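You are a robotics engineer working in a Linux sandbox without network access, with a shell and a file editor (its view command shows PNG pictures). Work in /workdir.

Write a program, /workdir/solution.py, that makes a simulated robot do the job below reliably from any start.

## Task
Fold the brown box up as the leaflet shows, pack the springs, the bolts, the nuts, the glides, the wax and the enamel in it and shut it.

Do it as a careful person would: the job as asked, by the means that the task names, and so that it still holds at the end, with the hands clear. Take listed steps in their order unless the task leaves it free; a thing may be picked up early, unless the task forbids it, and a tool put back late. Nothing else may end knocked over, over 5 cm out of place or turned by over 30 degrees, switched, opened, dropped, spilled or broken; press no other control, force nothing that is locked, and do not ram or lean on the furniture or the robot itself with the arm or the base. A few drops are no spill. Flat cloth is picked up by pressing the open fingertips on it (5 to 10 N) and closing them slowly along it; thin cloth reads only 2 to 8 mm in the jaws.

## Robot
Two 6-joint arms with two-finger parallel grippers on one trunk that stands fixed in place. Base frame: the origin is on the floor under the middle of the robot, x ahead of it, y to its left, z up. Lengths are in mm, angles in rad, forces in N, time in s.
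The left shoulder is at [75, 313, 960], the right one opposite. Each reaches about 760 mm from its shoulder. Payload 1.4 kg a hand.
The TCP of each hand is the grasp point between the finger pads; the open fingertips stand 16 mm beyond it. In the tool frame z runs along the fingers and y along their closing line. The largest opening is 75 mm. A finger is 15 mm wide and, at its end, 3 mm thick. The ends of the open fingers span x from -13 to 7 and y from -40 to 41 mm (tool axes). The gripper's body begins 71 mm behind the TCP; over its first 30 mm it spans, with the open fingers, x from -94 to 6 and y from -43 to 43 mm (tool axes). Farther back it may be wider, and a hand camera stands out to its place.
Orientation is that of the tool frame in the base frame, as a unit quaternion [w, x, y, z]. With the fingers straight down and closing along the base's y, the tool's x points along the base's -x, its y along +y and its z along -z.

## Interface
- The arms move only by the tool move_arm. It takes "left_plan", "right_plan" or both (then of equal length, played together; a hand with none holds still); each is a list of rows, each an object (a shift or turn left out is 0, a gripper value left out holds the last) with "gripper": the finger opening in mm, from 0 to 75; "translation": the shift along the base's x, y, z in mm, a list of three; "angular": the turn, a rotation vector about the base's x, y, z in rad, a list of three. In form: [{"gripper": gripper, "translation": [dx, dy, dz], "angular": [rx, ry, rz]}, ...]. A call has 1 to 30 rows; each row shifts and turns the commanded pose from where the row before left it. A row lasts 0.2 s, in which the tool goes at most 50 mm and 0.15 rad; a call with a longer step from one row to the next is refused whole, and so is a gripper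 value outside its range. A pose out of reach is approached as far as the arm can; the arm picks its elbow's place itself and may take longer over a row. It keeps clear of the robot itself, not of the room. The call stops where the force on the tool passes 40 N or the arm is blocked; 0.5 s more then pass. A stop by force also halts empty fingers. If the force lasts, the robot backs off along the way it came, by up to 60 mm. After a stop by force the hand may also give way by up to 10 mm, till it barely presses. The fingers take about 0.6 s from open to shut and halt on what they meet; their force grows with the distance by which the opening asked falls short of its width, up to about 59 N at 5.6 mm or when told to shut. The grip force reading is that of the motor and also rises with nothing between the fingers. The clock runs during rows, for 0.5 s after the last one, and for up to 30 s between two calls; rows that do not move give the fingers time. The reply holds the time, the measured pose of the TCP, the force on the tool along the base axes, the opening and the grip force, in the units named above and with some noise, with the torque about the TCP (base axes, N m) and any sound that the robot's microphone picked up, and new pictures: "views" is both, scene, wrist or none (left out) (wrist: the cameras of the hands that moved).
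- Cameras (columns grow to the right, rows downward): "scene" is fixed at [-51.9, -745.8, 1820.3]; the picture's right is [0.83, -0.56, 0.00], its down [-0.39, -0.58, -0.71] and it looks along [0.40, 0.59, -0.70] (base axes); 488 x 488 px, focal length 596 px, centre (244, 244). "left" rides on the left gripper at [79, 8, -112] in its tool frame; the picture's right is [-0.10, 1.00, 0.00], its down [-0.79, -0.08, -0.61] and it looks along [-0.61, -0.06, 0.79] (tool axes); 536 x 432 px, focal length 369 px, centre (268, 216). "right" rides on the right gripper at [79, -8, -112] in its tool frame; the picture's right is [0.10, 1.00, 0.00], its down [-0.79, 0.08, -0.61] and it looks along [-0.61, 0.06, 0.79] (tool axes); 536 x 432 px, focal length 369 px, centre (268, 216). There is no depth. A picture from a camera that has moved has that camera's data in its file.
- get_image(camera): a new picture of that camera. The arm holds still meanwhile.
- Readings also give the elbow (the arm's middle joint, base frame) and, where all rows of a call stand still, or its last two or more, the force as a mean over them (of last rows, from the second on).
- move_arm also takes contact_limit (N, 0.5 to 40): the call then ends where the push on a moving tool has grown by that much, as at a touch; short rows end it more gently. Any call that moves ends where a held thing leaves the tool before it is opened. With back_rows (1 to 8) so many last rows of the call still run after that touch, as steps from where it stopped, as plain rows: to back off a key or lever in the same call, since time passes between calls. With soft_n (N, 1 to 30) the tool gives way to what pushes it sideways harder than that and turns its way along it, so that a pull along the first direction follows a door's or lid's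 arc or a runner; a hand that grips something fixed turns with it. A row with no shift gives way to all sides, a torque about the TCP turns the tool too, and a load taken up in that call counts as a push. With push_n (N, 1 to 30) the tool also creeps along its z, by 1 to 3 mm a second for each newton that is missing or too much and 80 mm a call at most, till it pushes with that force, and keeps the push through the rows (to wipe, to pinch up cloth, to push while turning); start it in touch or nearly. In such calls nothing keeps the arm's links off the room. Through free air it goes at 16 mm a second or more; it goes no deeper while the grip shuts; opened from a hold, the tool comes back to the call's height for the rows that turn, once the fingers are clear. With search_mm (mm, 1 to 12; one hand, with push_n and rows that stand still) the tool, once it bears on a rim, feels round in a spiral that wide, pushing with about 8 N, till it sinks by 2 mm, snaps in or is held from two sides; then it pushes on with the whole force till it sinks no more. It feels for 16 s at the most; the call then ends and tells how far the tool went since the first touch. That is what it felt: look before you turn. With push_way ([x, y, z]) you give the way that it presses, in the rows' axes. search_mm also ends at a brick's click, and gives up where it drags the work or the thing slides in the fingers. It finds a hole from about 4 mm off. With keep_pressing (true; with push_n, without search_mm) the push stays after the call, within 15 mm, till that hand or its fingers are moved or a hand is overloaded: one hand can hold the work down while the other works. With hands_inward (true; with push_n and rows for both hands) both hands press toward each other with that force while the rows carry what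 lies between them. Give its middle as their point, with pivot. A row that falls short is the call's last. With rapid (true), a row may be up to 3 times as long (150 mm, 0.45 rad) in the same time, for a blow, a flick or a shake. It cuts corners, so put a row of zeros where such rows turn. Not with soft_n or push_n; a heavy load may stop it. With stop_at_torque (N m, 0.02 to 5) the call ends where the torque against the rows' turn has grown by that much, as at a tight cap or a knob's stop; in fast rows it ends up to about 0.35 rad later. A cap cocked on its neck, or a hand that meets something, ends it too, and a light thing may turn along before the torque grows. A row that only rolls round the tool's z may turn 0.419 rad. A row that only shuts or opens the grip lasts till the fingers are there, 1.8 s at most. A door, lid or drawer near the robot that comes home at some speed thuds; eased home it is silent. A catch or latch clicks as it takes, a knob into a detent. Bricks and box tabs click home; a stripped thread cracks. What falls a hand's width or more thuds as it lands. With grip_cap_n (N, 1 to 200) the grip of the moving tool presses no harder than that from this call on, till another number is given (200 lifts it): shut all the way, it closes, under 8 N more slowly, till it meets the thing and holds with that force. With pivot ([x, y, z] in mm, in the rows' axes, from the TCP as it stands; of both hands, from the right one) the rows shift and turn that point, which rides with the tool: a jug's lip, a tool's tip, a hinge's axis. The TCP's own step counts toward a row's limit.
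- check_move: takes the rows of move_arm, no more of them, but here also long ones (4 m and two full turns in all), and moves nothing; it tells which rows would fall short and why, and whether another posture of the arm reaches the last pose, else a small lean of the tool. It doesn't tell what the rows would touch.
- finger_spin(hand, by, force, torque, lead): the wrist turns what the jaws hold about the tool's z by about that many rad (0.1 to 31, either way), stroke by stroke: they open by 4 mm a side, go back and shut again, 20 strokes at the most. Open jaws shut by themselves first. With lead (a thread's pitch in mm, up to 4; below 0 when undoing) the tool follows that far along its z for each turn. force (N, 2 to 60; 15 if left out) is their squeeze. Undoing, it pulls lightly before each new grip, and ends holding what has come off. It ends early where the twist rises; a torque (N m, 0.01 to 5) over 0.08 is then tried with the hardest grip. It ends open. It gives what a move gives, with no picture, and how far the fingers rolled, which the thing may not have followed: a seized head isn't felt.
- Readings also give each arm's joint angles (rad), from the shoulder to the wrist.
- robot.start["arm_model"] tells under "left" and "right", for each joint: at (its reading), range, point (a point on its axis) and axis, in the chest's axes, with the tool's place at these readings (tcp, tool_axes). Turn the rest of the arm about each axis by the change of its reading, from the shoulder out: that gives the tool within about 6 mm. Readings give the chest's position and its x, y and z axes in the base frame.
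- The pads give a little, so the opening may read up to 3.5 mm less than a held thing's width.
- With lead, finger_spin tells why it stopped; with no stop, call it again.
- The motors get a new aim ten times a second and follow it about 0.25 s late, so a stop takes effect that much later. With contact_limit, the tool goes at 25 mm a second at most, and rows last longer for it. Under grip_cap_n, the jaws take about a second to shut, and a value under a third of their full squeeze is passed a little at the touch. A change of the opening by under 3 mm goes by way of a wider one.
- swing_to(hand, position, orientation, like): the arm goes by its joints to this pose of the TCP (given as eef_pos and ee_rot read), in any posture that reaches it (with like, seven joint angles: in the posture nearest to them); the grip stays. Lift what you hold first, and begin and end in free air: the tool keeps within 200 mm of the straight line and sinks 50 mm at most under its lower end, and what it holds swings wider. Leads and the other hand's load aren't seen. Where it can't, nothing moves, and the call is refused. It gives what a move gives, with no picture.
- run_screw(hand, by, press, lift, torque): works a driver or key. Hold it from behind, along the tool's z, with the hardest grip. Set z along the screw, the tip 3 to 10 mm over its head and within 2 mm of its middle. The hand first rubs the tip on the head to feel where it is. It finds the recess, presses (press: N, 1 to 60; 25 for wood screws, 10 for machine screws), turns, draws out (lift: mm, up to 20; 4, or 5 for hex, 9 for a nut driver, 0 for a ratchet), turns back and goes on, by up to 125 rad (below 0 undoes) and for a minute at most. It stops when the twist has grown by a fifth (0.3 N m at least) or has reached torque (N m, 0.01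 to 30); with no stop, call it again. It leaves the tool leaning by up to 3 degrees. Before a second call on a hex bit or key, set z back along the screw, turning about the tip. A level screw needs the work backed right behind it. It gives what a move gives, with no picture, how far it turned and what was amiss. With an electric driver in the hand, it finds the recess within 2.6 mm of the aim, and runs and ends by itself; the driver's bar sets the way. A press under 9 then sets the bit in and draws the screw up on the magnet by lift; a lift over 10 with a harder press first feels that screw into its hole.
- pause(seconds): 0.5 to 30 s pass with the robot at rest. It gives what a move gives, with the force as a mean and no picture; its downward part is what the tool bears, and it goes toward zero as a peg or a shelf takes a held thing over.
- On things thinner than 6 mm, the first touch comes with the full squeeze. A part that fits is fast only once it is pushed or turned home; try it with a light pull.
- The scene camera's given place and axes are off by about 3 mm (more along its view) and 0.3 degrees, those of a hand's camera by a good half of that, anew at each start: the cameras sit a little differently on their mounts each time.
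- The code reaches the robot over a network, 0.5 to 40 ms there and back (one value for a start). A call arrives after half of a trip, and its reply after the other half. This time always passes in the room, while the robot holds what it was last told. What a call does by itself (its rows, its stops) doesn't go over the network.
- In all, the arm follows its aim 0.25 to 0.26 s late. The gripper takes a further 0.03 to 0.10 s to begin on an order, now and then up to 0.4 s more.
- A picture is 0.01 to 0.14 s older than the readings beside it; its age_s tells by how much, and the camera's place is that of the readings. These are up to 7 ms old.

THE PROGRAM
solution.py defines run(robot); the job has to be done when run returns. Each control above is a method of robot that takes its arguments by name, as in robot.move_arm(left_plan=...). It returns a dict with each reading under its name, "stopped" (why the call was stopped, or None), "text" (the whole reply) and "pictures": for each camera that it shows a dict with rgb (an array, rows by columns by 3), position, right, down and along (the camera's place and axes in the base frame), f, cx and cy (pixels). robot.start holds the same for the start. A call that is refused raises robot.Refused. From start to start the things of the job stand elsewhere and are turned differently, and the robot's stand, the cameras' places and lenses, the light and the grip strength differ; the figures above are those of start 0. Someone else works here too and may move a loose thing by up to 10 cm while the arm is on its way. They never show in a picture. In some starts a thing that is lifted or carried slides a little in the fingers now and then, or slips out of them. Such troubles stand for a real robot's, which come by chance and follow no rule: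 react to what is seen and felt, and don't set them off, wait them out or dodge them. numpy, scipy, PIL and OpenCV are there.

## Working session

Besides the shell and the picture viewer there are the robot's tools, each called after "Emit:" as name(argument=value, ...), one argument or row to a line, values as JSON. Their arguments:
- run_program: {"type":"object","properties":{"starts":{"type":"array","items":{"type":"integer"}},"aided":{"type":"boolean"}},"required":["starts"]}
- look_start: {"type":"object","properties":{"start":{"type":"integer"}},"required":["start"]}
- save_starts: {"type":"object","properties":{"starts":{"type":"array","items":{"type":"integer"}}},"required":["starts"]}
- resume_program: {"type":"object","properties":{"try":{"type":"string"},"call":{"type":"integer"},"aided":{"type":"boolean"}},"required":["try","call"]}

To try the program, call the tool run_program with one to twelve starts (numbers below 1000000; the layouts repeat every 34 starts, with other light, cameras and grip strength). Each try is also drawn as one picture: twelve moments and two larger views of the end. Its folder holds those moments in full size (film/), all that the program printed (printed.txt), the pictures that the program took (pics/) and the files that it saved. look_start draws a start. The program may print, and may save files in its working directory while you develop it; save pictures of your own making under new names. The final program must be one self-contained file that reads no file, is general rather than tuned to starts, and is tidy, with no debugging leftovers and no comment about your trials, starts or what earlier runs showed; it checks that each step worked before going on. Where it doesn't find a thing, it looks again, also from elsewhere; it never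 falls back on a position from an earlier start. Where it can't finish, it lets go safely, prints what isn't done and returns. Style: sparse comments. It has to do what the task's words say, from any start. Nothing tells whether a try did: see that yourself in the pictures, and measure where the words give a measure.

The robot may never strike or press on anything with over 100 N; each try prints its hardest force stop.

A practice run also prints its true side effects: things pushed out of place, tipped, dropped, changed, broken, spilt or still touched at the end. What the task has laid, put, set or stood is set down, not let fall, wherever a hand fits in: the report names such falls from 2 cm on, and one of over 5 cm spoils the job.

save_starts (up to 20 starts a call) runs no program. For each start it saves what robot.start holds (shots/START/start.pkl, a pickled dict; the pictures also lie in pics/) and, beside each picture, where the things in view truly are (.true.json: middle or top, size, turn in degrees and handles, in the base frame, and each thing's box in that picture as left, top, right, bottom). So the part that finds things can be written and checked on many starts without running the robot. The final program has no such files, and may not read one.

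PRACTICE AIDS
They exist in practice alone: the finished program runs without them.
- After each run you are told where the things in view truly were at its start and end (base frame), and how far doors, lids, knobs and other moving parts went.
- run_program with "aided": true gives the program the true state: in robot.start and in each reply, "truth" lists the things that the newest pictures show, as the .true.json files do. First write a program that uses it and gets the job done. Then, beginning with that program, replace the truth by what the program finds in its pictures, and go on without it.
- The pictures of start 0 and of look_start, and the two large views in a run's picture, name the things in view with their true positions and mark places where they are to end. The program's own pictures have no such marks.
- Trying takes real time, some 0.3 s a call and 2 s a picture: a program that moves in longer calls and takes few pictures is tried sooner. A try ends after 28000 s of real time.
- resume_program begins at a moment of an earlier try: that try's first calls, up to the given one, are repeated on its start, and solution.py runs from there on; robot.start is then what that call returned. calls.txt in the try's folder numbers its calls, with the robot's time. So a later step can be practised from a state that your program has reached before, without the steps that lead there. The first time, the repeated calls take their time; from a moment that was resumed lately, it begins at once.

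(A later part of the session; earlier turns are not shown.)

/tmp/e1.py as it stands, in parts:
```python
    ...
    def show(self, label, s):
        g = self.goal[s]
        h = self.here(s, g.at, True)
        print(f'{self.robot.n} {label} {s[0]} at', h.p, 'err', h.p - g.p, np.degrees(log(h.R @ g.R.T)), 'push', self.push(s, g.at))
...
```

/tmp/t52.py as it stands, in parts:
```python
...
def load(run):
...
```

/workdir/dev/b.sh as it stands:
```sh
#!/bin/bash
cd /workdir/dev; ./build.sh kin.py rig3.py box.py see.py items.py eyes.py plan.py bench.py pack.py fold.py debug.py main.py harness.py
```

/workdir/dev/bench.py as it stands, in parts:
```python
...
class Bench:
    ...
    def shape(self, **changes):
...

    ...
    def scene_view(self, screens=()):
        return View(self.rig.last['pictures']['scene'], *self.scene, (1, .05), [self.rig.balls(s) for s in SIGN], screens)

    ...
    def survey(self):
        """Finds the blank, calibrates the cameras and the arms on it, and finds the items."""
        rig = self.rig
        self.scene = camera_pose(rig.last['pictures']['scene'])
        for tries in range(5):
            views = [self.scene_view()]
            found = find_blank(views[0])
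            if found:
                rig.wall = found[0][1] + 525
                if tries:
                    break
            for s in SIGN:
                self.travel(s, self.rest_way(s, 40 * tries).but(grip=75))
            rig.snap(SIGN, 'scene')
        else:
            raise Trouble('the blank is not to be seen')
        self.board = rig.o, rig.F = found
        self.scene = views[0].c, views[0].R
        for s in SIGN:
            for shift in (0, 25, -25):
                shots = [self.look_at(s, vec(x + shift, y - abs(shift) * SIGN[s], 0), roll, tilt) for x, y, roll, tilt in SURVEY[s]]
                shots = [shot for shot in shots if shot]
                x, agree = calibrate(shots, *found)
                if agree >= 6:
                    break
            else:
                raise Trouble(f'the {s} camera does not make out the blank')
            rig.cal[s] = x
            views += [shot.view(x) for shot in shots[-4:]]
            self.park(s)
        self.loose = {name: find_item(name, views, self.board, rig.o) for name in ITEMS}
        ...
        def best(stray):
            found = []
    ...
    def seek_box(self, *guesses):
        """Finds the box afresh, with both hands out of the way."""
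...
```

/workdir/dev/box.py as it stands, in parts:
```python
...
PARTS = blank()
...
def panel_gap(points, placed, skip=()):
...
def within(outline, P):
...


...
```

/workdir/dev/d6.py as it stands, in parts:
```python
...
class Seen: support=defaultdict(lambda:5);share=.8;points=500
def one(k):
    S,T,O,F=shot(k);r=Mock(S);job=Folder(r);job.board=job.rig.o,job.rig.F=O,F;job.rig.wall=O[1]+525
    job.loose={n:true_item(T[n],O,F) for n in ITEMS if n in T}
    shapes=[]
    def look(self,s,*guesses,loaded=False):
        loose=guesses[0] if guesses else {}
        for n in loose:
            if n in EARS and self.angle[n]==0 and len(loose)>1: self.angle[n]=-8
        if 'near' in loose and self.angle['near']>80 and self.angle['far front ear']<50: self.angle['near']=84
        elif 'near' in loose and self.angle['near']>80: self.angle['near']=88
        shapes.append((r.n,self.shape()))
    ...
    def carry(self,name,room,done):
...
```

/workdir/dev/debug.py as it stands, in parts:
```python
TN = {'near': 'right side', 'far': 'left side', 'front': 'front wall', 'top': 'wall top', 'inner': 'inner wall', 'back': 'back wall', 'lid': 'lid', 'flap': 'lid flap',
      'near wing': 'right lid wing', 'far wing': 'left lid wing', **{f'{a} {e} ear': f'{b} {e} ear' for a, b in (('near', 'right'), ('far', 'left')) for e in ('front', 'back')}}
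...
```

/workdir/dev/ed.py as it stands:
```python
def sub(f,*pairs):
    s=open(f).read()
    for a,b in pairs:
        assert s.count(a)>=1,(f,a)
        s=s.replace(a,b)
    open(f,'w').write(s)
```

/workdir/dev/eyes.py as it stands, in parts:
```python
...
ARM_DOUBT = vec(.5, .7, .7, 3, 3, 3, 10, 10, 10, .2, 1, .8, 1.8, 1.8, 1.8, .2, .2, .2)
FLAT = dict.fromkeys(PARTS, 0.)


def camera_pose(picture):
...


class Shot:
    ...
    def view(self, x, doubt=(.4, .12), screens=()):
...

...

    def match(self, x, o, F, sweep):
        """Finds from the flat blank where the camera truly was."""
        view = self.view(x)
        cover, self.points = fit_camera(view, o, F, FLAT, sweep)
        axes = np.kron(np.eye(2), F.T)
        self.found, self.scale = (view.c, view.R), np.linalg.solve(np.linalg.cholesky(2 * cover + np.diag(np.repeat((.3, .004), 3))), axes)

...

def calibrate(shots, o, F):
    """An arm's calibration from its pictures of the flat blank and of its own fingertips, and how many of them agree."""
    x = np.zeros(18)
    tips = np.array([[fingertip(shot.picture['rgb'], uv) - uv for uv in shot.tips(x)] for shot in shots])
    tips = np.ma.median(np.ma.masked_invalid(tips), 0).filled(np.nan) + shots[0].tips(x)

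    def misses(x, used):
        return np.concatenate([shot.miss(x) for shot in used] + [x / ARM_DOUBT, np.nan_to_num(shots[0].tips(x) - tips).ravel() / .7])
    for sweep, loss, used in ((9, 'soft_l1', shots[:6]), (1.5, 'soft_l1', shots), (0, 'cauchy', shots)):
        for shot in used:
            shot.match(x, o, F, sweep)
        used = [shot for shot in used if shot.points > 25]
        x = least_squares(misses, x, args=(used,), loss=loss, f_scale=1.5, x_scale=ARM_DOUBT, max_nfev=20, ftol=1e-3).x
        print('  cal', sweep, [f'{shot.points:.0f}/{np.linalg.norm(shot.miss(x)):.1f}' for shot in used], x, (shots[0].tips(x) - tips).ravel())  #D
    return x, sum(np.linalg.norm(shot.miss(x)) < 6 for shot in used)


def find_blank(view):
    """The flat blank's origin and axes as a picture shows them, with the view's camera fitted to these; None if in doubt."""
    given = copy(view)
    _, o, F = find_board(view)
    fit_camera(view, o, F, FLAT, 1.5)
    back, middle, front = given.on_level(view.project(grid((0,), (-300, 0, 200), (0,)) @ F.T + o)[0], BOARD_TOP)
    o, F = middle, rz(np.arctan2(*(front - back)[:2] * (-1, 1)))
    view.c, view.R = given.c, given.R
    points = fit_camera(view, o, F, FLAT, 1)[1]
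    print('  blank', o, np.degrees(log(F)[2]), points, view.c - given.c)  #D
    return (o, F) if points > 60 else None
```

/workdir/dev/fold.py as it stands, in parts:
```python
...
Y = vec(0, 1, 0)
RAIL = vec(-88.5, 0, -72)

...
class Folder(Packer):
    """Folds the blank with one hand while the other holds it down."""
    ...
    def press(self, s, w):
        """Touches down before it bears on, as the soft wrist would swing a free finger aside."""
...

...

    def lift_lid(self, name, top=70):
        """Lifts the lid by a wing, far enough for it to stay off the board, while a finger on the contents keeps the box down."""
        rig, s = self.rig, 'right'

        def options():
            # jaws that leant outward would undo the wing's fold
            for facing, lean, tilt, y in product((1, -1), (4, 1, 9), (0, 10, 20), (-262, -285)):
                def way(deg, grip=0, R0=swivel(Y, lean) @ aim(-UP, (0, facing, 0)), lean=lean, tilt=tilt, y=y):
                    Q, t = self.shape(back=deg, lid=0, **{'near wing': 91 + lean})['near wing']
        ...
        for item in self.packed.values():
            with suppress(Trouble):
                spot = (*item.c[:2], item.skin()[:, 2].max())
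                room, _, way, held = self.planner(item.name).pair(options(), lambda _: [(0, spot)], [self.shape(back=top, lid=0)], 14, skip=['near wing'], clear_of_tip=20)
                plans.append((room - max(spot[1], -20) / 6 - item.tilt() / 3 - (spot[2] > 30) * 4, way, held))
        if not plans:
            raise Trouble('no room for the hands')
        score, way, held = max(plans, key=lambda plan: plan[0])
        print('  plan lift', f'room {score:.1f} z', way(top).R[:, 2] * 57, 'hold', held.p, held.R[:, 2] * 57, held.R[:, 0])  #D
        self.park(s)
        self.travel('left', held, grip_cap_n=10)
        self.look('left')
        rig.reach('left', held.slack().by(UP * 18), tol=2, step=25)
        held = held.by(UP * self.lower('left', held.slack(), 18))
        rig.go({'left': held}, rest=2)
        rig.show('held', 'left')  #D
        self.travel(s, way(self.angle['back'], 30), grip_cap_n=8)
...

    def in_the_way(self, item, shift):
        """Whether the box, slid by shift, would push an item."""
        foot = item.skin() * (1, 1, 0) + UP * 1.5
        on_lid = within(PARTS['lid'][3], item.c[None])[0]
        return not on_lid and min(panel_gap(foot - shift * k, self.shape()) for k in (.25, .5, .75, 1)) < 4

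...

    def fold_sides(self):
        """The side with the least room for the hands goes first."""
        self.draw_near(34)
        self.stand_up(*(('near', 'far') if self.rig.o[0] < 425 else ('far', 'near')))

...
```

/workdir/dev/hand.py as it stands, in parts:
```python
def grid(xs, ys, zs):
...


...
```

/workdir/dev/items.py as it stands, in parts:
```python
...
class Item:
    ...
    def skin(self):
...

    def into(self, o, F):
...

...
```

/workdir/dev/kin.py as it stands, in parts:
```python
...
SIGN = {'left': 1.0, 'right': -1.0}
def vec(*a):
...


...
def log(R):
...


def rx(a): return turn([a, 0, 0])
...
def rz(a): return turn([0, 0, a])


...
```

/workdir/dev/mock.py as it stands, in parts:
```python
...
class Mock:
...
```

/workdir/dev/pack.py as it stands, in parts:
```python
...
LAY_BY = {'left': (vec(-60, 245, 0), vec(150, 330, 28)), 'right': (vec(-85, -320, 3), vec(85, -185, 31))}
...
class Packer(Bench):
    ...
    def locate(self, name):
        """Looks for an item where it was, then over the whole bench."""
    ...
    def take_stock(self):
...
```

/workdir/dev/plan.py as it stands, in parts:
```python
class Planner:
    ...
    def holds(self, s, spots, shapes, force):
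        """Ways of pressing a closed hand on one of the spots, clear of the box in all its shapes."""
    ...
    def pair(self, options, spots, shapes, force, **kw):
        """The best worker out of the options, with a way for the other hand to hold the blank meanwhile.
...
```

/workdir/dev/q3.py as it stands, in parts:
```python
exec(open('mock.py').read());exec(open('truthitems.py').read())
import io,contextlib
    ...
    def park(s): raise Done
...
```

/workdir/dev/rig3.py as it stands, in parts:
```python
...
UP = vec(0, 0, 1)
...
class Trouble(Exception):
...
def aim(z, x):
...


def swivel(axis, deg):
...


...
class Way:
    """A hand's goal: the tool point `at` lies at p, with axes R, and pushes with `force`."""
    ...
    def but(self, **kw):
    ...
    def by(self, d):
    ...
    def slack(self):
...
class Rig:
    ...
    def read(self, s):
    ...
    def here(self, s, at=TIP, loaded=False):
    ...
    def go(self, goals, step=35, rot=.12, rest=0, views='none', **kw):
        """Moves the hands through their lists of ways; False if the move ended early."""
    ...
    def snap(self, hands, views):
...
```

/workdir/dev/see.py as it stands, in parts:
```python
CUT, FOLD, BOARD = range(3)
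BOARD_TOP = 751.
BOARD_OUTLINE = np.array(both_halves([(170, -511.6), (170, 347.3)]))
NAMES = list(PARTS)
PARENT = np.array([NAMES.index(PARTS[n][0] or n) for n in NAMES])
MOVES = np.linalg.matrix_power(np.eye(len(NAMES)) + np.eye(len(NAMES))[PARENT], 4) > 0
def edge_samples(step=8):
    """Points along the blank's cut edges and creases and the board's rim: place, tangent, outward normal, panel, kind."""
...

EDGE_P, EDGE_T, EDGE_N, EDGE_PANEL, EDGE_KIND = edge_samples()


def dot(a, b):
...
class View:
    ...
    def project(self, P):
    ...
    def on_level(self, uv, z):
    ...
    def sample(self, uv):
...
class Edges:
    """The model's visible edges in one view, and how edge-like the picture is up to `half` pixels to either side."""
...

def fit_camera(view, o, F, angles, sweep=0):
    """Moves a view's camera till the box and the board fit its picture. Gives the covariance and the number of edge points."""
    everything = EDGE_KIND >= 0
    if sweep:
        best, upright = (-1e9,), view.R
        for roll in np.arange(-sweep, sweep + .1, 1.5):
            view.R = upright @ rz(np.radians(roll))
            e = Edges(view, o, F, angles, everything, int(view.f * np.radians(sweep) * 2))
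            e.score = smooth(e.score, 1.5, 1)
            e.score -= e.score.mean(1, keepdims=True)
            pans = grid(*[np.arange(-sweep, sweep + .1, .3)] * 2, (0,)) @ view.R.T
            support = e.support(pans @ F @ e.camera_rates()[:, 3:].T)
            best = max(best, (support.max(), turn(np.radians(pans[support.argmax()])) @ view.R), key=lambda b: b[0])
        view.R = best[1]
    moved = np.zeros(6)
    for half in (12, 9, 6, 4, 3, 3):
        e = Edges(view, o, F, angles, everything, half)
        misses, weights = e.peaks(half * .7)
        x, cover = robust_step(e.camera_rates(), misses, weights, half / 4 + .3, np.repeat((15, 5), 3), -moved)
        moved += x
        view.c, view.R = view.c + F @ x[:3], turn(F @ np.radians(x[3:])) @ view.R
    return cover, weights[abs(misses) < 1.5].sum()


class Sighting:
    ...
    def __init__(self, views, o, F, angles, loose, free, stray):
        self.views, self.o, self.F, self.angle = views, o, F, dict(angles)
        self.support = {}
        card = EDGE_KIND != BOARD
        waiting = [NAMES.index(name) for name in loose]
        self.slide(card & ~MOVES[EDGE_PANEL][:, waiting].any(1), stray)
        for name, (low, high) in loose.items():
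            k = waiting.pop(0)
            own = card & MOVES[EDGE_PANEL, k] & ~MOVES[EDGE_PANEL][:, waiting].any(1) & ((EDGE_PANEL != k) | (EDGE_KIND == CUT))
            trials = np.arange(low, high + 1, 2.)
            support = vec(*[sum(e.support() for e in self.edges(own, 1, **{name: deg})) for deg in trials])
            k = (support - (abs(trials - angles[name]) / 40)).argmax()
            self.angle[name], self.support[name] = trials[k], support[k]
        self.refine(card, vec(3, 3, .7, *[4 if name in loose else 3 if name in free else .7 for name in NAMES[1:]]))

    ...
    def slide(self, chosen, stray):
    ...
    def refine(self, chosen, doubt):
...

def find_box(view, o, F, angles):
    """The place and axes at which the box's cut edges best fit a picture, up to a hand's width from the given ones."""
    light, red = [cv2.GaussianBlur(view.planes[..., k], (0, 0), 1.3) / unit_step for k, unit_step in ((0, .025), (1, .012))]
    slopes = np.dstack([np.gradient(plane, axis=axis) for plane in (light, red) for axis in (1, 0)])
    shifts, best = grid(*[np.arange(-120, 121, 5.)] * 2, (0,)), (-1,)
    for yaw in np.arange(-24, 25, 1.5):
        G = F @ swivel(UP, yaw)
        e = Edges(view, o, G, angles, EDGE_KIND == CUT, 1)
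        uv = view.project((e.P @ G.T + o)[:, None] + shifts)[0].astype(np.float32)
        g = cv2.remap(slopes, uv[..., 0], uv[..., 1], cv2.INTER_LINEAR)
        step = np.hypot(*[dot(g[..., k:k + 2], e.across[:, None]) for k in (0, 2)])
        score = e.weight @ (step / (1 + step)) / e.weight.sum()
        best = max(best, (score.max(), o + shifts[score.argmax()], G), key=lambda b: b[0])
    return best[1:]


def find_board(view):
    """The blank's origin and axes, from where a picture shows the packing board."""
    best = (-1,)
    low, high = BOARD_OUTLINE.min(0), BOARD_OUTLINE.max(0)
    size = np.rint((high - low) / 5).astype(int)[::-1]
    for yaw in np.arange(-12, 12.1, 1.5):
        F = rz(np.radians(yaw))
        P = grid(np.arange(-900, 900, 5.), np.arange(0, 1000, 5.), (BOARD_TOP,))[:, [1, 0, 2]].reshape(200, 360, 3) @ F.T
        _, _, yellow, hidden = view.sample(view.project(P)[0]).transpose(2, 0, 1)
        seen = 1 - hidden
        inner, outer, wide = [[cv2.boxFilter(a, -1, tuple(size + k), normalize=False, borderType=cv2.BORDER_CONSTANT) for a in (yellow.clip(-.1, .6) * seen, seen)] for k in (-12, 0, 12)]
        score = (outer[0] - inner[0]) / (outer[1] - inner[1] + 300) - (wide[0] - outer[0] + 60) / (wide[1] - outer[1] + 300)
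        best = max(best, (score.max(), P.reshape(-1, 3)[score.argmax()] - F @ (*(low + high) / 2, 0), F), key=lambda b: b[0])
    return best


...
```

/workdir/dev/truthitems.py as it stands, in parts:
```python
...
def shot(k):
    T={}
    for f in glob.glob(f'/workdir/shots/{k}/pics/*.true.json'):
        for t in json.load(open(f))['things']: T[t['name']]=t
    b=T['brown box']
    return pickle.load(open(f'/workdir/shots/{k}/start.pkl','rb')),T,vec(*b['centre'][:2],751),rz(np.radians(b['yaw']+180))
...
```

```bash
cd /workdir/dev; cp see.py old/see058.py; cp eyes.py old/eyes058.py; cat > e4_.py <<'EOF'
from ed import sub
sub('see.py',('''EDGE_KIND = edge_samples()
''','''EDGE_KIND = edge_samples()
CARD = EDGE_KIND != BOARD
'''),
('''def fit_camera(view, o, F, angles, sweep=0):
    """Moves a view's camera till the box and the board fit its picture. Gives the covariance and the number of edge points."""
    everything = EDGE_KIND >= 0
''','''def fit_camera(view, o, F, chosen, sweep=0):
    """Moves a view's camera till the chosen edges of the flat blank and the board fit its picture. Gives the covariance and the number of edge points."""
'''),
("Edges(view, o, F, angles, everything, int(","Edges(view, o, F, FLAT, chosen, int("),
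("Edges(view, o, F, angles, everything, half)","Edges(view, o, F, FLAT, chosen, half)"),
("        card = EDGE_KIND != BOARD\n",""),
("self.slide(card &","self.slide(CARD &"),("own = card &","own = CARD &"),("self.refine(card,","self.refine(CARD,"),
("NAMES = list(PARTS)\n","NAMES, FLAT = list(PARTS), dict.fromkeys(PARTS, 0.)\n"),
('''    """The blank's origin and axes, from where a picture shows the packing board."""''','''    """The origin and axes of the packing board, roughly; they are those of a blank that lies in its middle."""'''),
('''F), key=lambda b: b[0])
    return best
''','''F), key=lambda b: b[0])
    return best[1:]
'''))
s=open('eyes.py').read()
s=s[:s.index('def find_blank')]+'''def refine_frame(view, o, F, chosen):
    fitted = copy(view)
    fit_camera(fitted, o, F, chosen, 1.5)
    back, middle, front = view.on_level(fitted.project(SPINE @ F.T + o)[0], BOARD_TOP)
    return middle, rz(np.arctan2(*(front - back)[:2] * (-1, 1)))


def find_blank(view):
    """The frames of the board and the flat blank, and the edges that go with the blank's; None if in doubt. Fits the view's camera to these."""
    board = refine_frame(view, *find_board(view), ~CARD)
    blank = refine_frame(view, *find_box(view, *board, FLAT), CARD)
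    centred = abs(SPINE @ (blank[1] - board[1]).T + blank[0] - board[0]).max() < 6
    print('  board', board[0], np.degrees(log(board[1])[2]).round(1), 'blank', blank[0], np.degrees(log(blank[1])[2]).round(1), abs(SPINE @ (blank[1] - board[1]).T + blank[0] - board[0]).max().round(1))  #D
    if centred:
        board = blank = refine_frame(view, *blank, CARD | centred)
    points = fit_camera(view, *blank, CARD | centred, 1)[1]
    print('  blank', blank[0], np.degrees(log(blank[1])[2]).round(1), points.round())  #D
    return (board, blank, CARD | centred) if points > 30 + 30 * centred else None
'''
open('eyes.py','w').write(s)
sub('eyes.py',("FLAT = dict.fromkeys(PARTS, 0.)\n","SPINE = grid((0,), (-300, 0, 200), (0,))\n"),
("def match(self, x, o, F, sweep):","def match(self, x, o, F, chosen, sweep):"),("fit_camera(view, o, F, FLAT, sweep)","fit_camera(view, o, F, chosen, sweep)"),
("def calibrate(shots, o, F):","def calibrate(shots, o, F, chosen):"),("shot.match(x, o, F, sweep)","shot.match(x, o, F, chosen, sweep)"))
sub('bench.py',("rig.wall = found[0][1] + 525","rig.wall = found[0][0][1] + 525"),("self.board = rig.o, rig.F = found","self.board, (rig.o, rig.F), edges = found"),("calibrate(shots, *found)","calibrate(shots, rig.o, rig.F, edges)"))
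EOF
python3 e4_.py; ./b.sh; cat > q4.py <<'EOF'
exec(open('mock.py').read());exec(open('truthitems.py').read())
import io,contextlib
def one(k):
    S,T,O,F=shot(k);job=Folder(Mock(S));job.scene=camera_pose(S['pictures']['scene'])
    with contextlib.redirect_stdout(io.StringIO()) as f:
        t=time.time();found=find_blank(job.scene_view())
    b=T.get('packing board')
    return f"{k} true {O[:2]} {np.degrees(log(F)[2]):.0f} {b and (F.T@(vec(*b['centre'])-O))[:2]} {f.getvalue().replace(chr(10),' ')} {time.time()-t:.1f}s".replace('751.','').replace('  ',' ')
from multiprocessing import Pool
print('\n'.join(Pool(2).map(one,range(34))))
EOF
export OMP_NUM_THREADS=1 OPENBLAS_NUM_THREADS=1; python3 q4.py
```

```text
0 true [489. 143.] 0 None  board [480.6 144.6 ] 0.6 blank [482.5 145.2 ] 0.5 1.9  blank [481.3 145.  ] 0.6 119.0 2.8s
1 true [410. 52.] 0 [ 0. -82.]  board [408.7 50.1 ] -0.2 blank [410.1 49.5 ] -0.2 1.6  blank [409.3 49.7 ] -0.2 171.0 2.6s
2 true [460. 152.] 0 None  board [463.2 158.6 ] 0.2 blank [464.4 157.9 ] 0.1 1.4  blank [463.8 157.9 ] 0.1 168.0 2.7s
3 true [501. 48.] -1 [ -0.6 -81. ]  board [497.2 55.1 ] -1.5 blank [498.9 54.3 ] -1.6 1.9  blank [498.1 54.3 ] -1.5 184.0 2.6s
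4 true [410. 52.] 0 [ 0. -82.]  board [404. 61. ] 0.1 blank [405.9 59.  ] -0.1 2.4  blank [405.1 59.5 ] 0.1 142.0 2.7s
5 true [448. 120.] -1 [ -0.6 -82. ]  board [440.5 122.9 ] -0.7 blank [442.1 120.6 ] -0.8 2.3  blank [441.3 121.1 ] -0.8 188.0 2.8s
6 true [448. 172.] 1 [ 0.6 -82. ]  board [450. 173.8 ] 0.9 blank [451.6 171.3 ] 0.9 2.5  blank [451. 171.8 ] 0.9 180.0 2.6s
7 true [360. 38.] 0 [ 0. -82.]  board [354.3 44.1 ] 0.2 blank [354.1 42.6 ] 0.3 1.5  blank [354.1 42.7 ] 0.3 143.0 2.7s
8 true [410. 14.] -0 [ 0. -82.]  board [413.  9. ] 0.2 blank [414.9  8.8 ] 0.1 2.3  blank [414.  8.8 ] 0.1 161.0 2.7s
9 true [510. 47.] 0 [ 1. -81.]  board [507.9 43.3 ] 0.5 blank [509.2 42.4 ] 0.4 1.7  blank [508.5 42.8 ] 0.4 156.0 2.8s
10 true [410. 52.] 0 [ 0. -82.]  board [410.9 58.2 ] -0.0 blank [412.1 55.3 ] -0.1 2.9  blank [411.4 56.  ] -0.1 143.0 2.7s
11 true [360. 102.] 0 None  board [356.6 103.  ] 0.1 blank [356.6 101.8 ] 0.1 1.2  blank [356.7 101.9 ] 0.1 194.0 2.8s
12 true [503. 51.] 0 None  board [507.5 54.3 ] -0.1 blank [508.3 53.7 ] -0.1 1.0  blank [508.  53.9 ] -0.1 191.0 2.7s
13 true [460. 102.] 0 None  board [464.6 104.5 ] -0.0 blank [466.8 100.8 ] -0.2 3.7  blank [465.8 101.5 ] -0.1 137.0 2.7s
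14 true [449. 136.] -0 None  board [450.9 141.3 ] -0.3 blank [452.3 139.5 ] -0.4 1.8  blank [451.5 140.  ] -0.4 200.0 2.7s
15 true [460. 102.] 0 [ 0. -82.]  board [454.5 106.  ] 0.0 blank [455.9 103.2 ] -0.0 2.8  blank [455.1 103.5 ] 0.0 151.0 2.7s
16 true [410. 52.] 0 [ 0. -82.]  board [411.7 49.7 ] -0.2 blank [412.3 49.  ] -0.3 0.8  blank [411.9 48.9 ] -0.2 120.0 2.7s
17 true [360. 152.] 0 None  board [354.6 154.6 ] -0.0 blank [356.2 152.6 ] -0.2 2.1  blank [355.8 152.8 ] -0.1 93.0 2.6s
18 true [497. 150.] 2 [ -0.9 -82. ]  board [507.5 151.1 ] 1.3 blank [508.7 151.2 ] 1.2 1.5  blank [508.2 151.2 ] 1.3 165.0 2.7s
19 true [461. 96.] -0 [ 0. -82.]  board [458.7 98.4 ] -0.4 blank [460.1 97.8 ] -0.5 2.0  blank [459.4 97.8 ] -0.4 161.0 2.7s
20 true [410. 52.] 0 None  board [412.  57.3 ] 0.3 blank [413.6 56.5 ] 0.2 1.8  blank [412.8 56.6 ] 0.3 192.0 2.7s
21 true [410. 202.] 0 [ 0. -82.]  board [402.2 200.5 ] 0.3 blank [403.9 198.8 ] 0.2 1.8  blank [403.2 199.2 ] 0.2 146.0 2.7s
22 true [506. 56.] -0 [ 0. -82.]  board [511.6 55.2 ] 0.2 blank [512.7 54.2 ] 0.2 1.2  blank [512.1 54.5 ] 0.2 169.0 2.7s
23 true [384. 87.] 6 None  board [411.5 94.9 ] 0.1 blank [387.  90.6 ] 5.9 44.7  blank [387.  90.6 ] 5.9 107.0 2.8s
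24 true [410. 52.] 0 [ 0. -82.]  board [406.7 48.4 ] -0.1 blank [408.2 47.5 ] -0.2 1.9  blank [407.4 47.8 ] -0.1 189.0 2.8s
25 true [460.  2.] 0 None  board [459.6 -5.8 ] 0.2 blank [461.3 -5.4 ] 0.1 2.1  blank [460.5 -5.4 ] 0.2 195.0 2.7s
26 true [410. 59.] -0 None  board [404.  57.3 ] 0.1 blank [405.7 54.  ] -0.0 3.3  blank [404.9 54.4 ] 0.1 107.0 2.6s
27 true [456. 105.] 0 None  board [448.1 111.5 ] 0.6 blank [449.4 110.5 ] 0.5 1.6  blank [448.7 110.7 ] 0.5 203.0 2.7s
28 true [456. 115.] 0 [ 0. -82.]  board [459.6 113.5 ] 0.7 blank [460.9 112.1 ] 0.6 1.6  blank [460.3 112.7 ] 0.6 149.0 2.8s
29 true [460. 152.] 0 [ 0. -82.]  board [456.9 158.1 ] -0.0 blank [457.8 154.7 ] -0.1 3.3  blank [457.3 155.3 ] -0.1 154.0 2.8s
30 true [502. 50.] -1 None  board [500.6 52.2 ] -0.9 blank [502.1 51.4 ] -1.0 1.8  blank [501.3 51.5 ] -1.0 180.0 2.9s
31 true [320. 158.] 9 [ 17.4 -75.7]  board [352.4 174.1 ] 1.0 blank [430.6 181.9 ] 9.8 124.0  blank [430.6 181.9 ] 9.8 42.0 2.8s
32 true [409. 203.] 1 None  board [407.8 197.5 ] 0.8 blank [409.5 198.2 ] 0.8 1.8  blank [408.7 198.2 ] 0.8 164.0 2.7s
33 true [412. 59.] 1 None  board [404.4 57.7 ] 0.7 blank [406.7 57.8 ] 0.6 2.4  blank [405.6 57.7 ] 0.6 122.0 2.6s
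```

```bash
cd /workdir/dev; sed -n '/^class View/,/^def covered\|^class Edges/p' see.py | head -60; cat > q5.py <<'EOF'
exec(open('mock.py').read());exec(open('truthitems.py').read())
rows=[]
for k in (31,23,17):
    S,T,O,F=shot(k);job=Folder(Mock(S));job.scene=camera_pose(S['pictures']['scene']);v=job.scene_view()
    P=v.planes
    rows.append(np.hstack([np.clip((P[...,1]+.1)*400,0,255),np.clip((P[...,2]+.1)*300,0,255),P[...,3]*255]))
    for name,pts in dict(card=grid((60,80),(-250,0,50),(3,)),board=grid((100,),(-450,-430),(0,)),table=grid((260,),(-400,-430),(-11,))).items():
        print(k,name,np.round(v.sample(v.project(pts@F.T+O)[0][None])[0].mean(0),2).tolist())
cv2.imwrite('/tmp/pl.png',cv2.resize(np.vstack(rows[:2]).astype(np.uint8),None,fx=.7,fy=.7))
EOF
python3 q5.py
```

```text
class View:
    """A picture with its camera's place c and axes R in the base frame, known to within `doubt` (mm, degrees)."""

    def __init__(self, picture, c, R, doubt, arms=(), solids=()):
        self.rgb, self.c, self.R, self.doubt = picture['rgb'], c, R, doubt
        self.f, self.centre = picture['f'], vec(picture['cx'], picture['cy']) - .5
        light = np.log(self.rgb.astype(np.float32) + 8)
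        red, yellow = [c - np.percentile(c[::4, ::4], 15) for c in (light[..., 0] - light[..., 1], light[..., 1] - light[..., 2])]
        self.tint = cv2.blur(np.dstack([red, yellow]), (3, 3))
        self.arms = np.zeros(red.shape, np.uint8)
        for balls in arms:
            uv, depth = self.project(balls[:, :3])
            for (u, v), z, r in zip(uv, depth, balls[:, 3]):
                if z > 2 * r:
                    cv2.circle(self.arms, (int(u), int(v)), int(self.f * r / z * .9), 1, -1)
        for points in solids:
            uv, depth = self.project(points)
            if depth.min() > 20:
                cv2.fillConvexPoly(self.arms, cv2.convexHull(uv.astype(np.int32)), 1)
        dark = (self.rgb.max(2) < 105) & (np.linalg.norm(self.tint, axis=2) < .3)
        hidden = cv2.dilate(cv2.morphologyEx(dark.astype(np.uint8), cv2.MORPH_OPEN, np.ones((5, 5))), np.ones((7, 7))) | self.arms
        self.planes = np.dstack([light.mean(2), red, yellow + red / 2, hidden]).astype(np.float32)

    def project(self, P):
        d = (P - self.c) @ self.R
        return self.centre + self.f * d[..., :2] / np.maximum(d[..., 2:], 1), d[..., 2]

    def slope(self, P):
        """Pixels per mm: how the pictures of points follow them."""
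        d = (P - self.c) @ self.R
        z = np.maximum(d[:, 2], 1)[:, None, None]
        return self.f / z * (self.R.T[:2] - d[:, :2, None] * self.R[:, 2] / z)

    def on_level(self, uv, z):
        rays = np.c_[(uv - self.centre) / self.f, np.ones(len(uv))] @ self.R.T
        return self.c + rays * (z - self.c[2]) / np.minimum(rays[:, 2:], -.05)

    def inside(self, uv, margin=3):
        return ((uv > margin) & (uv < vec(*self.rgb.shape[1::-1]) - 1 - margin)).all(-1)

    def sample(self, uv):
        uv = uv.astype(np.float32)
        return cv2.remap(self.planes, uv[..., 0], uv[..., 1], cv2.INTER_LINEAR, borderMode=cv2.BORDER_CONSTANT, borderValue=(4, 0, 0, 1))


def covered(placed, P, eye):
31 card [5.199999809265137, 0.1599999964237213, 0.3499999940395355, 0.0]
31 board [5.369999885559082, 0.07000000029802322, 0.2800000011920929, 0.0]
31 table [5.519999980926514, -0.009999999776482582, 0.029999999329447746, 0.0]
23 card [5.03000020980835, 0.1599999964237213, 0.36000001430511475, 0.0]
23 board [5.28000020980835, 0.09000000357627869, 0.25999999046325684, 0.0]
23 table [5.059999942779541, -0.009999999776482582, 0.009999999776482582, 0.0]
17 card [4.71999979019165, 0.12999999523162842, 0.25999999046325684, 0.33000001311302185]
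17 board [5.409999847412109, 0.09000000357627869, 0.25999999046325684, 0.0]
17 table [5.260000228881836, -0.009999999776482582, 0.0, 0.0]
```

View /tmp/pl.png

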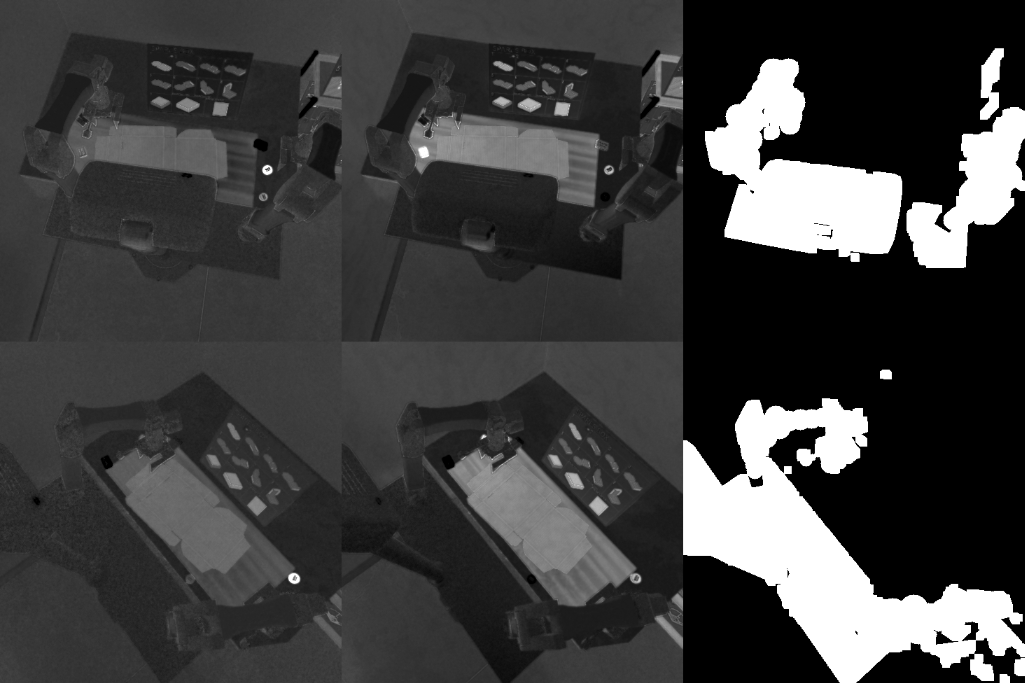

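```bash
cd /workdir/dev; cat > e5_.py <<'EOF'
from ed import sub
sub('see.py',('''        score = e.weight @ (step / (1 + step)) / e.weight.sum()
''','''        _, brown, _, hidden = view.sample(uv - 3 * e.across[:, None]).transpose(2, 0, 1)
        score = e.weight @ np.where(hidden > 0, .4, step / (1 + step) * np.clip(brown / .12, 0, 1)) / e.weight.sum()
'''))
EOF
python3 e5_.py; ./b.sh; ls ../runs/058_start*/log.pkl | wc -l; cat > q6.py <<'EOF'
exec(open('mock.py').read());exec(open('truthitems.py').read())
new=find_box
src=open('old/see058.py').read();exec(src[src.index('def find_box'):src.index('def find_board')]);old=find_box
def one(k):
    f=open(f'../runs/058_start{k}/log.pkl','rb');T={};out=[];last=-99;rng=np.random.default_rng(k);scene=None
    while True:
        try: n,name,kw,o=pickle.load(f)
        except Exception: break
        for t in o.get('truth') or []: T[t['name'].replace('brown box ','')]=t
        p=o.get('pictures',{}).get('scene')
        if not p or n-last<130: continue
        last=n;p['rgb']=cv2.imdecode(p['png'],1)
        job=Folder(Mock(o));job.scene=camera_pose(p);v=job.scene_view()
        b=T['brown box'];O,F=vec(*b['centre'][:2],751),rz(np.radians(b['yaw']+180))
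        A={**FLAT,**{a:T[m]['now'] for a,m in TN.items() if m in T}}
        o1,F1=O+(*rng.uniform(-60,60,2),0),F@rz(rng.uniform(-.1,.1))
        out.append('/'.join(f'{np.linalg.norm(fn(v,o1,F1,A)[0]-O):.0f}' for fn in (old,new)))
    return f'{k} '+' '.join(out)
from multiprocessing import Pool
print('\n'.join(Pool(2).map(one,(0,2,3,4,7,8,9,11,12,14,17,18))))
EOF
export OMP_NUM_THREADS=1 OPENBLAS_NUM_THREADS=1; python3 q6.py; python3 q4.py | awk '{print}' | grep "^23\|^31\|^17\|^26"; python3 q4.py | sed 's/.*\] \([-0-9.]*\) \([0-9.]*\)  blank.*/\2/' | tr '\n' ' '
```

```text
1
17 true [360. 152.] 0 None  board [354.6 154.6 ] -0.0 blank [356.2 152.6 ] -0.2 2.1  blank [355.8 152.8 ] -0.1 93.0 2.8s
23 true [384. 87.] 6 None  board [411.5 94.9 ] 0.1 blank [387.  90.6 ] 5.9 44.7  blank [387.  90.6 ] 5.9 107.0 2.8s
26 true [410. 59.] -0 None  board [404.  57.3 ] 0.1 blank [405.7 54.  ] -0.0 3.3  blank [404.9 54.4 ] 0.1 107.0 3.0s
31 true [320. 158.] 9 [ 17.4 -75.7]  board [352.4 174.1 ] 1.0 blank [324.3 163.9 ] 9.0 55.8  blank [324.3 163.9 ] 9.0 62.0 2.7s
1.9 1.6 1.4 1.9 2.4 2.3 2.5 1.5 2.3 1.7 2.9 1.2 1.0 3.7 1.8 2.8 0.8 2.1 1.5 2.0 1.8 1.8 1.2 44.7 1.9 2.1 3.3 1.6 1.6 3.3 1.8 55.8 1.8 2.4 multiprocessing.pool.RemoteTraceback: 
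"""
Traceback (most recent call last):
  File "/workdir/dev/q6.py", line 5, in one
    f=open(f'../runs/058_start{k}/log.pkl','rb');T={};out=[];last=-99;rng=np.random.default_rng(k);scene=None
FileNotFoundError: [Errno 2] No such file or directory: '../runs/058_start3/log.pkl'
"""

The above exception was the direct cause of the following exception:

Traceback (most recent call last):
  File "/workdir/dev/q6.py", line 20, in <module>
    print('\n'.join(Pool(2).map(one,(0,2,3,4,7,8,9,11,12,14,17,18))))
                    ~~~~~~~~~~~^^^^^^^^^^^^^^^^^^^^^^^^^^^^^^^^^^^^
FileNotFoundError: [Errno 2] No such file or directory: '../runs/058_start3/log.pkl'
```

```bash
cd /workdir/dev; ls -S -l ../runs/05*_start*/log.pkl | awk '{print $5/1e6, $9}' | head -12 | tr '\n' ' '; sed -i "s#f=open(f'../runs/058_start{k}/log.pkl','rb')#f=open(k,'rb')#; s/default_rng(k)/default_rng(len(k))/; s/n-last<130/n-last<70/; s#(0,2,3,4,7,8,9,11,12,14,17,18)#sorted(glob.glob('../runs/05*_start*/log.pkl'))[-12:]#" q6.py; export OMP_NUM_THREADS=1 OPENBLAS_NUM_THREADS=1; time python3 q6.py
```

```text
36.6898 ../runs/056_start0/log.pkl 32.6752 ../runs/058_start7/log.pkl 30.1509 ../runs/057_start12/log.pkl 22.0838 ../runs/053_start7/log.pkl 21.8088 ../runs/053_start2/log.pkl 21.2221 ../runs/053_start16/log.pkl 20.9605 ../runs/053_start9/log.pkl 20.5829 ../runs/053_start3/log.pkl 20.1477 ../runs/053_start12/log.pkl 20.1117 ../runs/053_start14/log.pkl 20.0591 ../runs/053_start18/log.pkl 18.8731 ../runs/053_start13/log.pkl ../runs/053_start2/log.pkl 9/9 9/9 8/8
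../runs/053_start3/log.pkl 8/8 9/8 10/7
../runs/053_start5/log.pkl 7/7 5/5 4/4
../runs/053_start7/log.pkl 7/10 9/9 7/7
../runs/053_start9/log.pkl 7/7 2/7 5/5
../runs/054_start18/log.pkl 9/9
../runs/054_start9/log.pkl 7/7
../runs/055_start3/log.pkl 8/8 9/8
../runs/055_start7/log.pkl 7/10 9/9
../runs/056_start0/log.pkl 7/7 5/5 4/4 4/4 5/10 4/9
../runs/057_start12/log.pkl 5/5 4/4 2/7 5/5 8/8 3/8
../runs/058_start7/log.pkl 7/10 10/9 7/7 7/7 9/9
real	1m49.665s
user	3m5.565s
sys	0m11.421s
```

```bash
cd /workdir/dev; cat > e6_.py <<'EOF'
from ed import sub
s=open('fold.py').read()
a,b=s.index('    def in_the_way'),s.index('    def fold_sides')
s=s[:a]+'''    def in_the_way(self, item, shift, yaw):
        """Whether the box, slid and turned, would push an item."""
        foot = item.skin() * (1, 1, 0) + UP * 1.5
        on_lid = within(PARTS['lid'][3], item.c[None])[0]
        return not on_lid and min(panel_gap((foot - shift * k) @ swivel(UP, yaw * k), self.shape()) for k in (.25, .5, .75, 1)) < 4

    def slide_box(self, shift, yaw):
        """Drags the box by a finger on its floor; to turn it, a second finger goes on the lid."""
        rig, planner, hands, taken = self.rig, self.planner(), {}, None

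        def moved(w, k):
            return w.but(p=swivel(UP, yaw * k) @ w.p + shift * k, R=swivel(UP, yaw * k) @ w.R)
        floor = vec((-60, -85, 3), (-20, -60, 3), (0, -20, 3), (0, -125, 3))[:3 + bool(self.packed)]
        for sides, spots in ((['left'], floor), (['right'], grid((-50, 0, 50), (-290,), (3,)))) if yaw else ((SIGN, floor),):
            offers = [(min(room, planner.room(s, moved(w, 1), {}, beside=taken)[0]) - lean, s, w, cloud)
                      for s in sides for room, lean, w, cloud in planner.holds(s, spots, [self.shape()], 8)]
            if not offers:
                raise Trouble('no room to slide the box')
            _, s, hands[s], taken = max(offers, key=lambda offer: offer[0])
        for s in SIGN:
            if yaw or s not in hands:
                self.park(s)
        for s, w in hands.items():
            self.press(s, w)
        start, pull = {s: rig.here(s, w.at, True) for s, w in hands.items()}, {s: vec(0, 0, 0) for s in hands}
        length = max(np.linalg.norm(moved(w, 1).p - w.p) for w in hands.values())
        for k in np.linspace(0, 1, int(length / 9) + 3)[1:]:
            rig.go({s: moved(w, k).but(force=w.force + pull[s]) for s, w in hands.items()}, step=3, rest=2)
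            for s, w in hands.items():
                pull[s] += (moved(start[s], k).p - rig.here(s, w.at, True).p) * (.2, .2, 0)
                pull[s] *= min(1, 8 / max(np.linalg.norm(pull[s]), .1))
                rig.show(f'drag {pull[s]}', s)  #D
        ends = {s: moved(w, 1).but(p=(*rig.here(s, w.at, True).p[:2], 3)).slack() for s, w in hands.items()}
        rig.go({s: [w, w.by(UP * 15)] for s, w in ends.items()}, step=8, rot=.05)
        Q = swivel(UP, yaw)
        rig.o, rig.F = rig.o + rig.F @ ((ends[s].p - Q @ start[s].p) * (1, 1, 0)), rig.F @ Q

    def draw_near(self, slack):
        """Slides the box to where the arms reach all of it, square to the board, if it is off by more than the slack. What is in its way is set aside first."""
        rig, ((x, y, z), square) = self.rig, self.board
        home = vec(np.clip(np.interp(y, (100, 170), (432, 404)), x - 64, max(x, NEAREST)), y, z)
        for _ in range(2):
            shift, yaw = (home - rig.o) @ rig.F, np.degrees(log(rig.F.T @ square)[2])
            if np.linalg.norm(shift) < slack and abs(yaw) < 7:
                return
            yaw *= abs(yaw) > 4
            print('  plan slide', shift, round(yaw, 1))  #D
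            for name, item in self.loose.items():
                if item and self.in_the_way(item.into(rig.o, rig.F), shift, yaw):
                    self.carry(name, LAY_BY['left' if item.c[1] > 0 else 'right'], lambda item, _: not self.in_the_way(item, shift, yaw))
            self.slide_box(shift, yaw)
            self.seek_box()
            for name, item in self.loose.items():
                if item and panel_gap(item.into(rig.o, rig.F).skin(), self.shape()) < 6:
                    self.locate(name)

'''+s[b:]
a,b=s.index('    def lift_lid'),s.index("        print('  plan lift'")
s=s[:a]+'''    def plan_lift(self, top):
        """Ways of lifting the lid by its near wing, each with its score and a press on one of the packed items."""
        def options():
            # jaws that leant outward would undo the wing's fold
            for facing, lean, tilt, y in product((1, -1), (4, 1, 9), (0, 10, 20), (-262, -285)):
                def way(deg, grip=0, R0=swivel(Y, lean) @ aim(-UP, (0, facing, 0)), lean=lean, tilt=tilt, y=y):
                    Q, t = self.shape(back=deg, lid=0, **{'near wing': 91 + lean})['near wing']
                    return Way(Q @ (-128, y, 1.5) + t, rx(-np.radians(tilt * deg / top)) @ R0, grip, at=(0, 0, 8))
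                yield abs(lean - 4) / 3 + (y < -270), 'right', [(way(deg), self.shape(back=deg, lid=0)) for deg in (0, top / 2, top)], way
        for item in self.packed.values():
            with suppress(Trouble):
                spot = (*item.c[:2], item.skin()[:, 2].max())
                room, _, way, held = self.planner(item.name).pair(options(), lambda _: [(0, spot)], [self.shape(back=top, lid=0)], 14, skip=['near wing'], clear_of_tip=20)
                yield room - max(spot[1], -20) / 6 - item.tilt() / 3 - (spot[2] > 30) * 4, top, way, held

    def lift_lid(self, name):
        """Lifts the lid far enough for it to stay off the board, while a finger on the contents keeps the box down."""
        rig, s, plans = self.rig, 'right', []
        for top in (70, 65, 60, 55):
            if not any(score > 7 for score, *_ in plans):
                plans += self.plan_lift(top)
        if not plans:
            raise Trouble('no room for the hands')
        score, top, way, held = max(plans, key=lambda plan: plan[0])
'''+s[b:]
s=s.replace("print('  plan lift', f'room {score:.1f} z'","print('  plan lift', top, f'room {score:.1f} z'").replace("RAIL = vec","NEAREST = 360\nRAIL = vec")
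open('fold.py','w').write(s)
sub('d6.py',("    job.loose={n:true","    if k in (23,31):\n        job.board={23:(vec(409,92,751),rz(0)),31:(vec(347.5,168,751),rz(np.radians(1)))}[k];job.rig.wall=job.board[0][1]+525\n    job.loose={n:true"),
("from multiprocessing import Pool\n","import os\nNEAREST=int(os.environ.get('NEAREST',NEAREST))\nfrom multiprocessing import Pool\n"))
EOF
python3 e6_.py; grep -n "^def vec" -A2 kin.py; ./b.sh; export OMP_NUM_THREADS=1 OPENBLAS_NUM_THREADS=1; python3 d6.py 31 21 | cut -c1-250;  (NEAREST=350 python3 d6.py 31 & NEAREST=368 python3 d6.py 31; wait) | cut -c1-250
```

```text
21:def vec(*a):
22-    return np.array(a, float)
23-
31 calls 609 t 1630 cpu 57 {'wall': (95, 0), 'leaf': (-16, 111), 'stand': (-3, 26)} []
  plan slide [41.1  3.6  0. ] -8.0
  plan beside (15.0, 15, 0.0)
21 calls 597 t 1606 cpu 46 {'wall': (99,), 'leaf': (20, 339), 'stand': (30, 34)} ['far back ear R 5.1']
  plan beside (13.0, 15, 2.0)

31 calls 610 t 1619 cpu 57 {'wall': (95, 0), 'leaf': (-22, 112), 'stand': (2, 27)} []
  plan slide [49.   2.4  0. ] -8.0
  plan beside (15.0, 15, 0.0)

31 calls 608 t 1623 cpu 58 {'wall': (95, 0), 'leaf': (-17, 110), 'stand': (-3, 25)} []
  plan slide [31.2  5.2  0. ] -8.0
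  plan beside (15.0, 15, 0.0)
```

```bash
cd /workdir/dev; cat > q7.py <<'EOF'
exec(open('mock.py').read())
f=open('../runs/058_start7/log.pkl','rb')
def nxt():
    n,name,kw,o=pickle.load(f)
    for p in o['pictures'].values(): p['rgb']=cv2.imdecode(p['png'],1)
    return o
class Replay:
    class Refused(Exception): pass
    n=0;truth={}
    start=nxt()
    def move_arm(self,**kw): self.n+=1;return nxt()
job=Folder(Replay());job.take_stock();print({n:i and i.c for n,i in job.loose.items()})
EOF
export OMP_NUM_THREADS=1 OPENBLAS_NUM_THREADS=1; python3 q7.py | cut -c1-200 | grep -v "fit "; grep "cal 0\|blank" ../runs/058_start7/out.txt | cut -c1-200
```

```text
  board [354.3  44.1 751. ] 0.2 blank [354.1  42.6 751. ] 0.3 1.5
  blank [354.1  42.7 751. ] 0.3 143.0
  board [354.2  44.4 751. ] 0.2 blank [354.1  42.6 751. ] 0.3 1.8
  blank [354.1  42.8 751. ] 0.2 206.0
  cal 9 ['142/3.3', '136/2.2', '168/1.8', '214/1.1', '200/3.2', '170/3.0'] [-0.1 -0.4 -0.2 -0.2 -1.  -0.2 -3.2  4.8 -2.  -0.1 -0.6  0.2  1.8  1.5  1.8  0.1 -0.2 -0. ] [ 0.1  0.  -0.  -0. ]
  cal 1.5 ['144/3.6', '141/2.3', '172/2.7', '216/1.9', '207/1.4', '176/4.7', '199/3.8', '86/1.9', '83/5.0'] [-0.  -0.  -0.2 -0.8 -1.2 -0.3 -4.4  6.4  1.   0.2 -0.5  0.1  1.9  1.3  1.9  0.  -0.2 -0.1] 
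  cal 0 ['144/3.5', '141/1.9', '172/3.1', '216/2.3', '208/0.9', '177/6.0', '200/3.4', '85/1.7', '83/5.0'] [-0.1 -0.1 -0.3 -0.7 -1.3 -0.3 -4.4  6.6  0.7  0.2 -0.5  0.1  1.9  1.1  1.9 -0.1 -0.2 -0.1] [-
  cal 9 ['118/2.6', '132/2.5', '140/1.5', '200/1.8', '164/2.3', '164/2.3'] [ 0.1 -0.8 -0.2 -0.4  3.1 -0.8 -6.6 12.3 -1.   0.1 -0.3  0.2 -0.3 -0.3  2.  -0.   0.  -0.1] [-0.2  0.3  0.2 -0.4]
  cal 1.5 ['118/2.5', '136/2.0', '143/2.1', '202/2.6', '166/1.6', '168/3.7', '149/3.4', '73/2.1', '68/1.2'] [ 0.1 -0.4 -0.2 -0.7  3.  -0.9 -7.2 11.3  0.5  0.1 -0.4  0.2 -0.4 -0.2  2.3 -0.  -0.  -0.1] 
  cal 0 ['118/2.4', '137/1.7', '143/2.5', '202/3.1', '167/1.4', '169/4.4', '151/3.1', '73/1.8', '68/1.1'] [ 0.1 -0.4 -0.3 -0.6  3.  -0.9 -7.4 11.   0.2  0.1 -0.5  0.3 -0.4 -0.1  2.3  0.  -0.  -0.1] [-
23 survey springs [517.4 381.2 758.9] None
23 survey bolts [363.4 409.9 756.4] None
23 survey nuts [178.  252.1 759.1] None
23 survey glides [ 279.2 -363.7  759.7] None
23 survey wax [ 234.  -491.8  749.5] None
23 survey enamel [ 348.  -429.2  760. ] None
{'springs': array([517.4, 381.2, 758.9]), 'bolts': array([363.4, 409.9, 756.4]), 'nuts': array([178. , 252.1, 759.1]), 'glides': array([ 279.2, -363.7,  759.7]), 'wax': array([ 234. , -491.8,  749.5])
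  blank [354.1  42.8 751. ] 0.2598772286901537 143.24647929925374 [-5.3  3.9  0.6]
  blank [354.1  42.8 751. ] 0.2440092587571374 206.4159681571624 [-3.   2.4  1. ]
  cal 0 ['144/3.5', '141/1.9', '172/3.1', '216/2.3', '208/0.9', '177/6.0', '200/3.4', '85/1.7', '83/5.0'] [-0.1 -0.1 -0.3 -0.7 -1.3 -0.3 -4.4  6.6  0.7  0.2 -0.5  0.1  1.9  1.1  1.9 -0.1 -0.2 -0.1] [-
  cal 0 ['118/2.4', '137/1.7', '143/2.5', '202/3.1', '167/1.4', '169/4.4', '151/3.1', '73/1.8', '68/1.1'] [ 0.1 -0.4 -0.3 -0.6  3.  -0.9 -7.4 11.   0.2  0.1 -0.5  0.3 -0.4 -0.1  2.3  0.  -0.  -0.1] [-
```

```bash
cd /workdir/dev; python3 - <<'EOF'
from ed import sub
sub('bench.py',("""        self.scene = camera_pose(rig.last""","""        if 'scene' not in rig.last['pictures']:
            rig.snap(SIGN, 'scene')
        self.scene = camera_pose(rig.last"""))
EOF
./b.sh; for f in rig3 see eyes bench pack fold main; do cp $f.py old/${f}059.py; done
```

```text
(no output)
```

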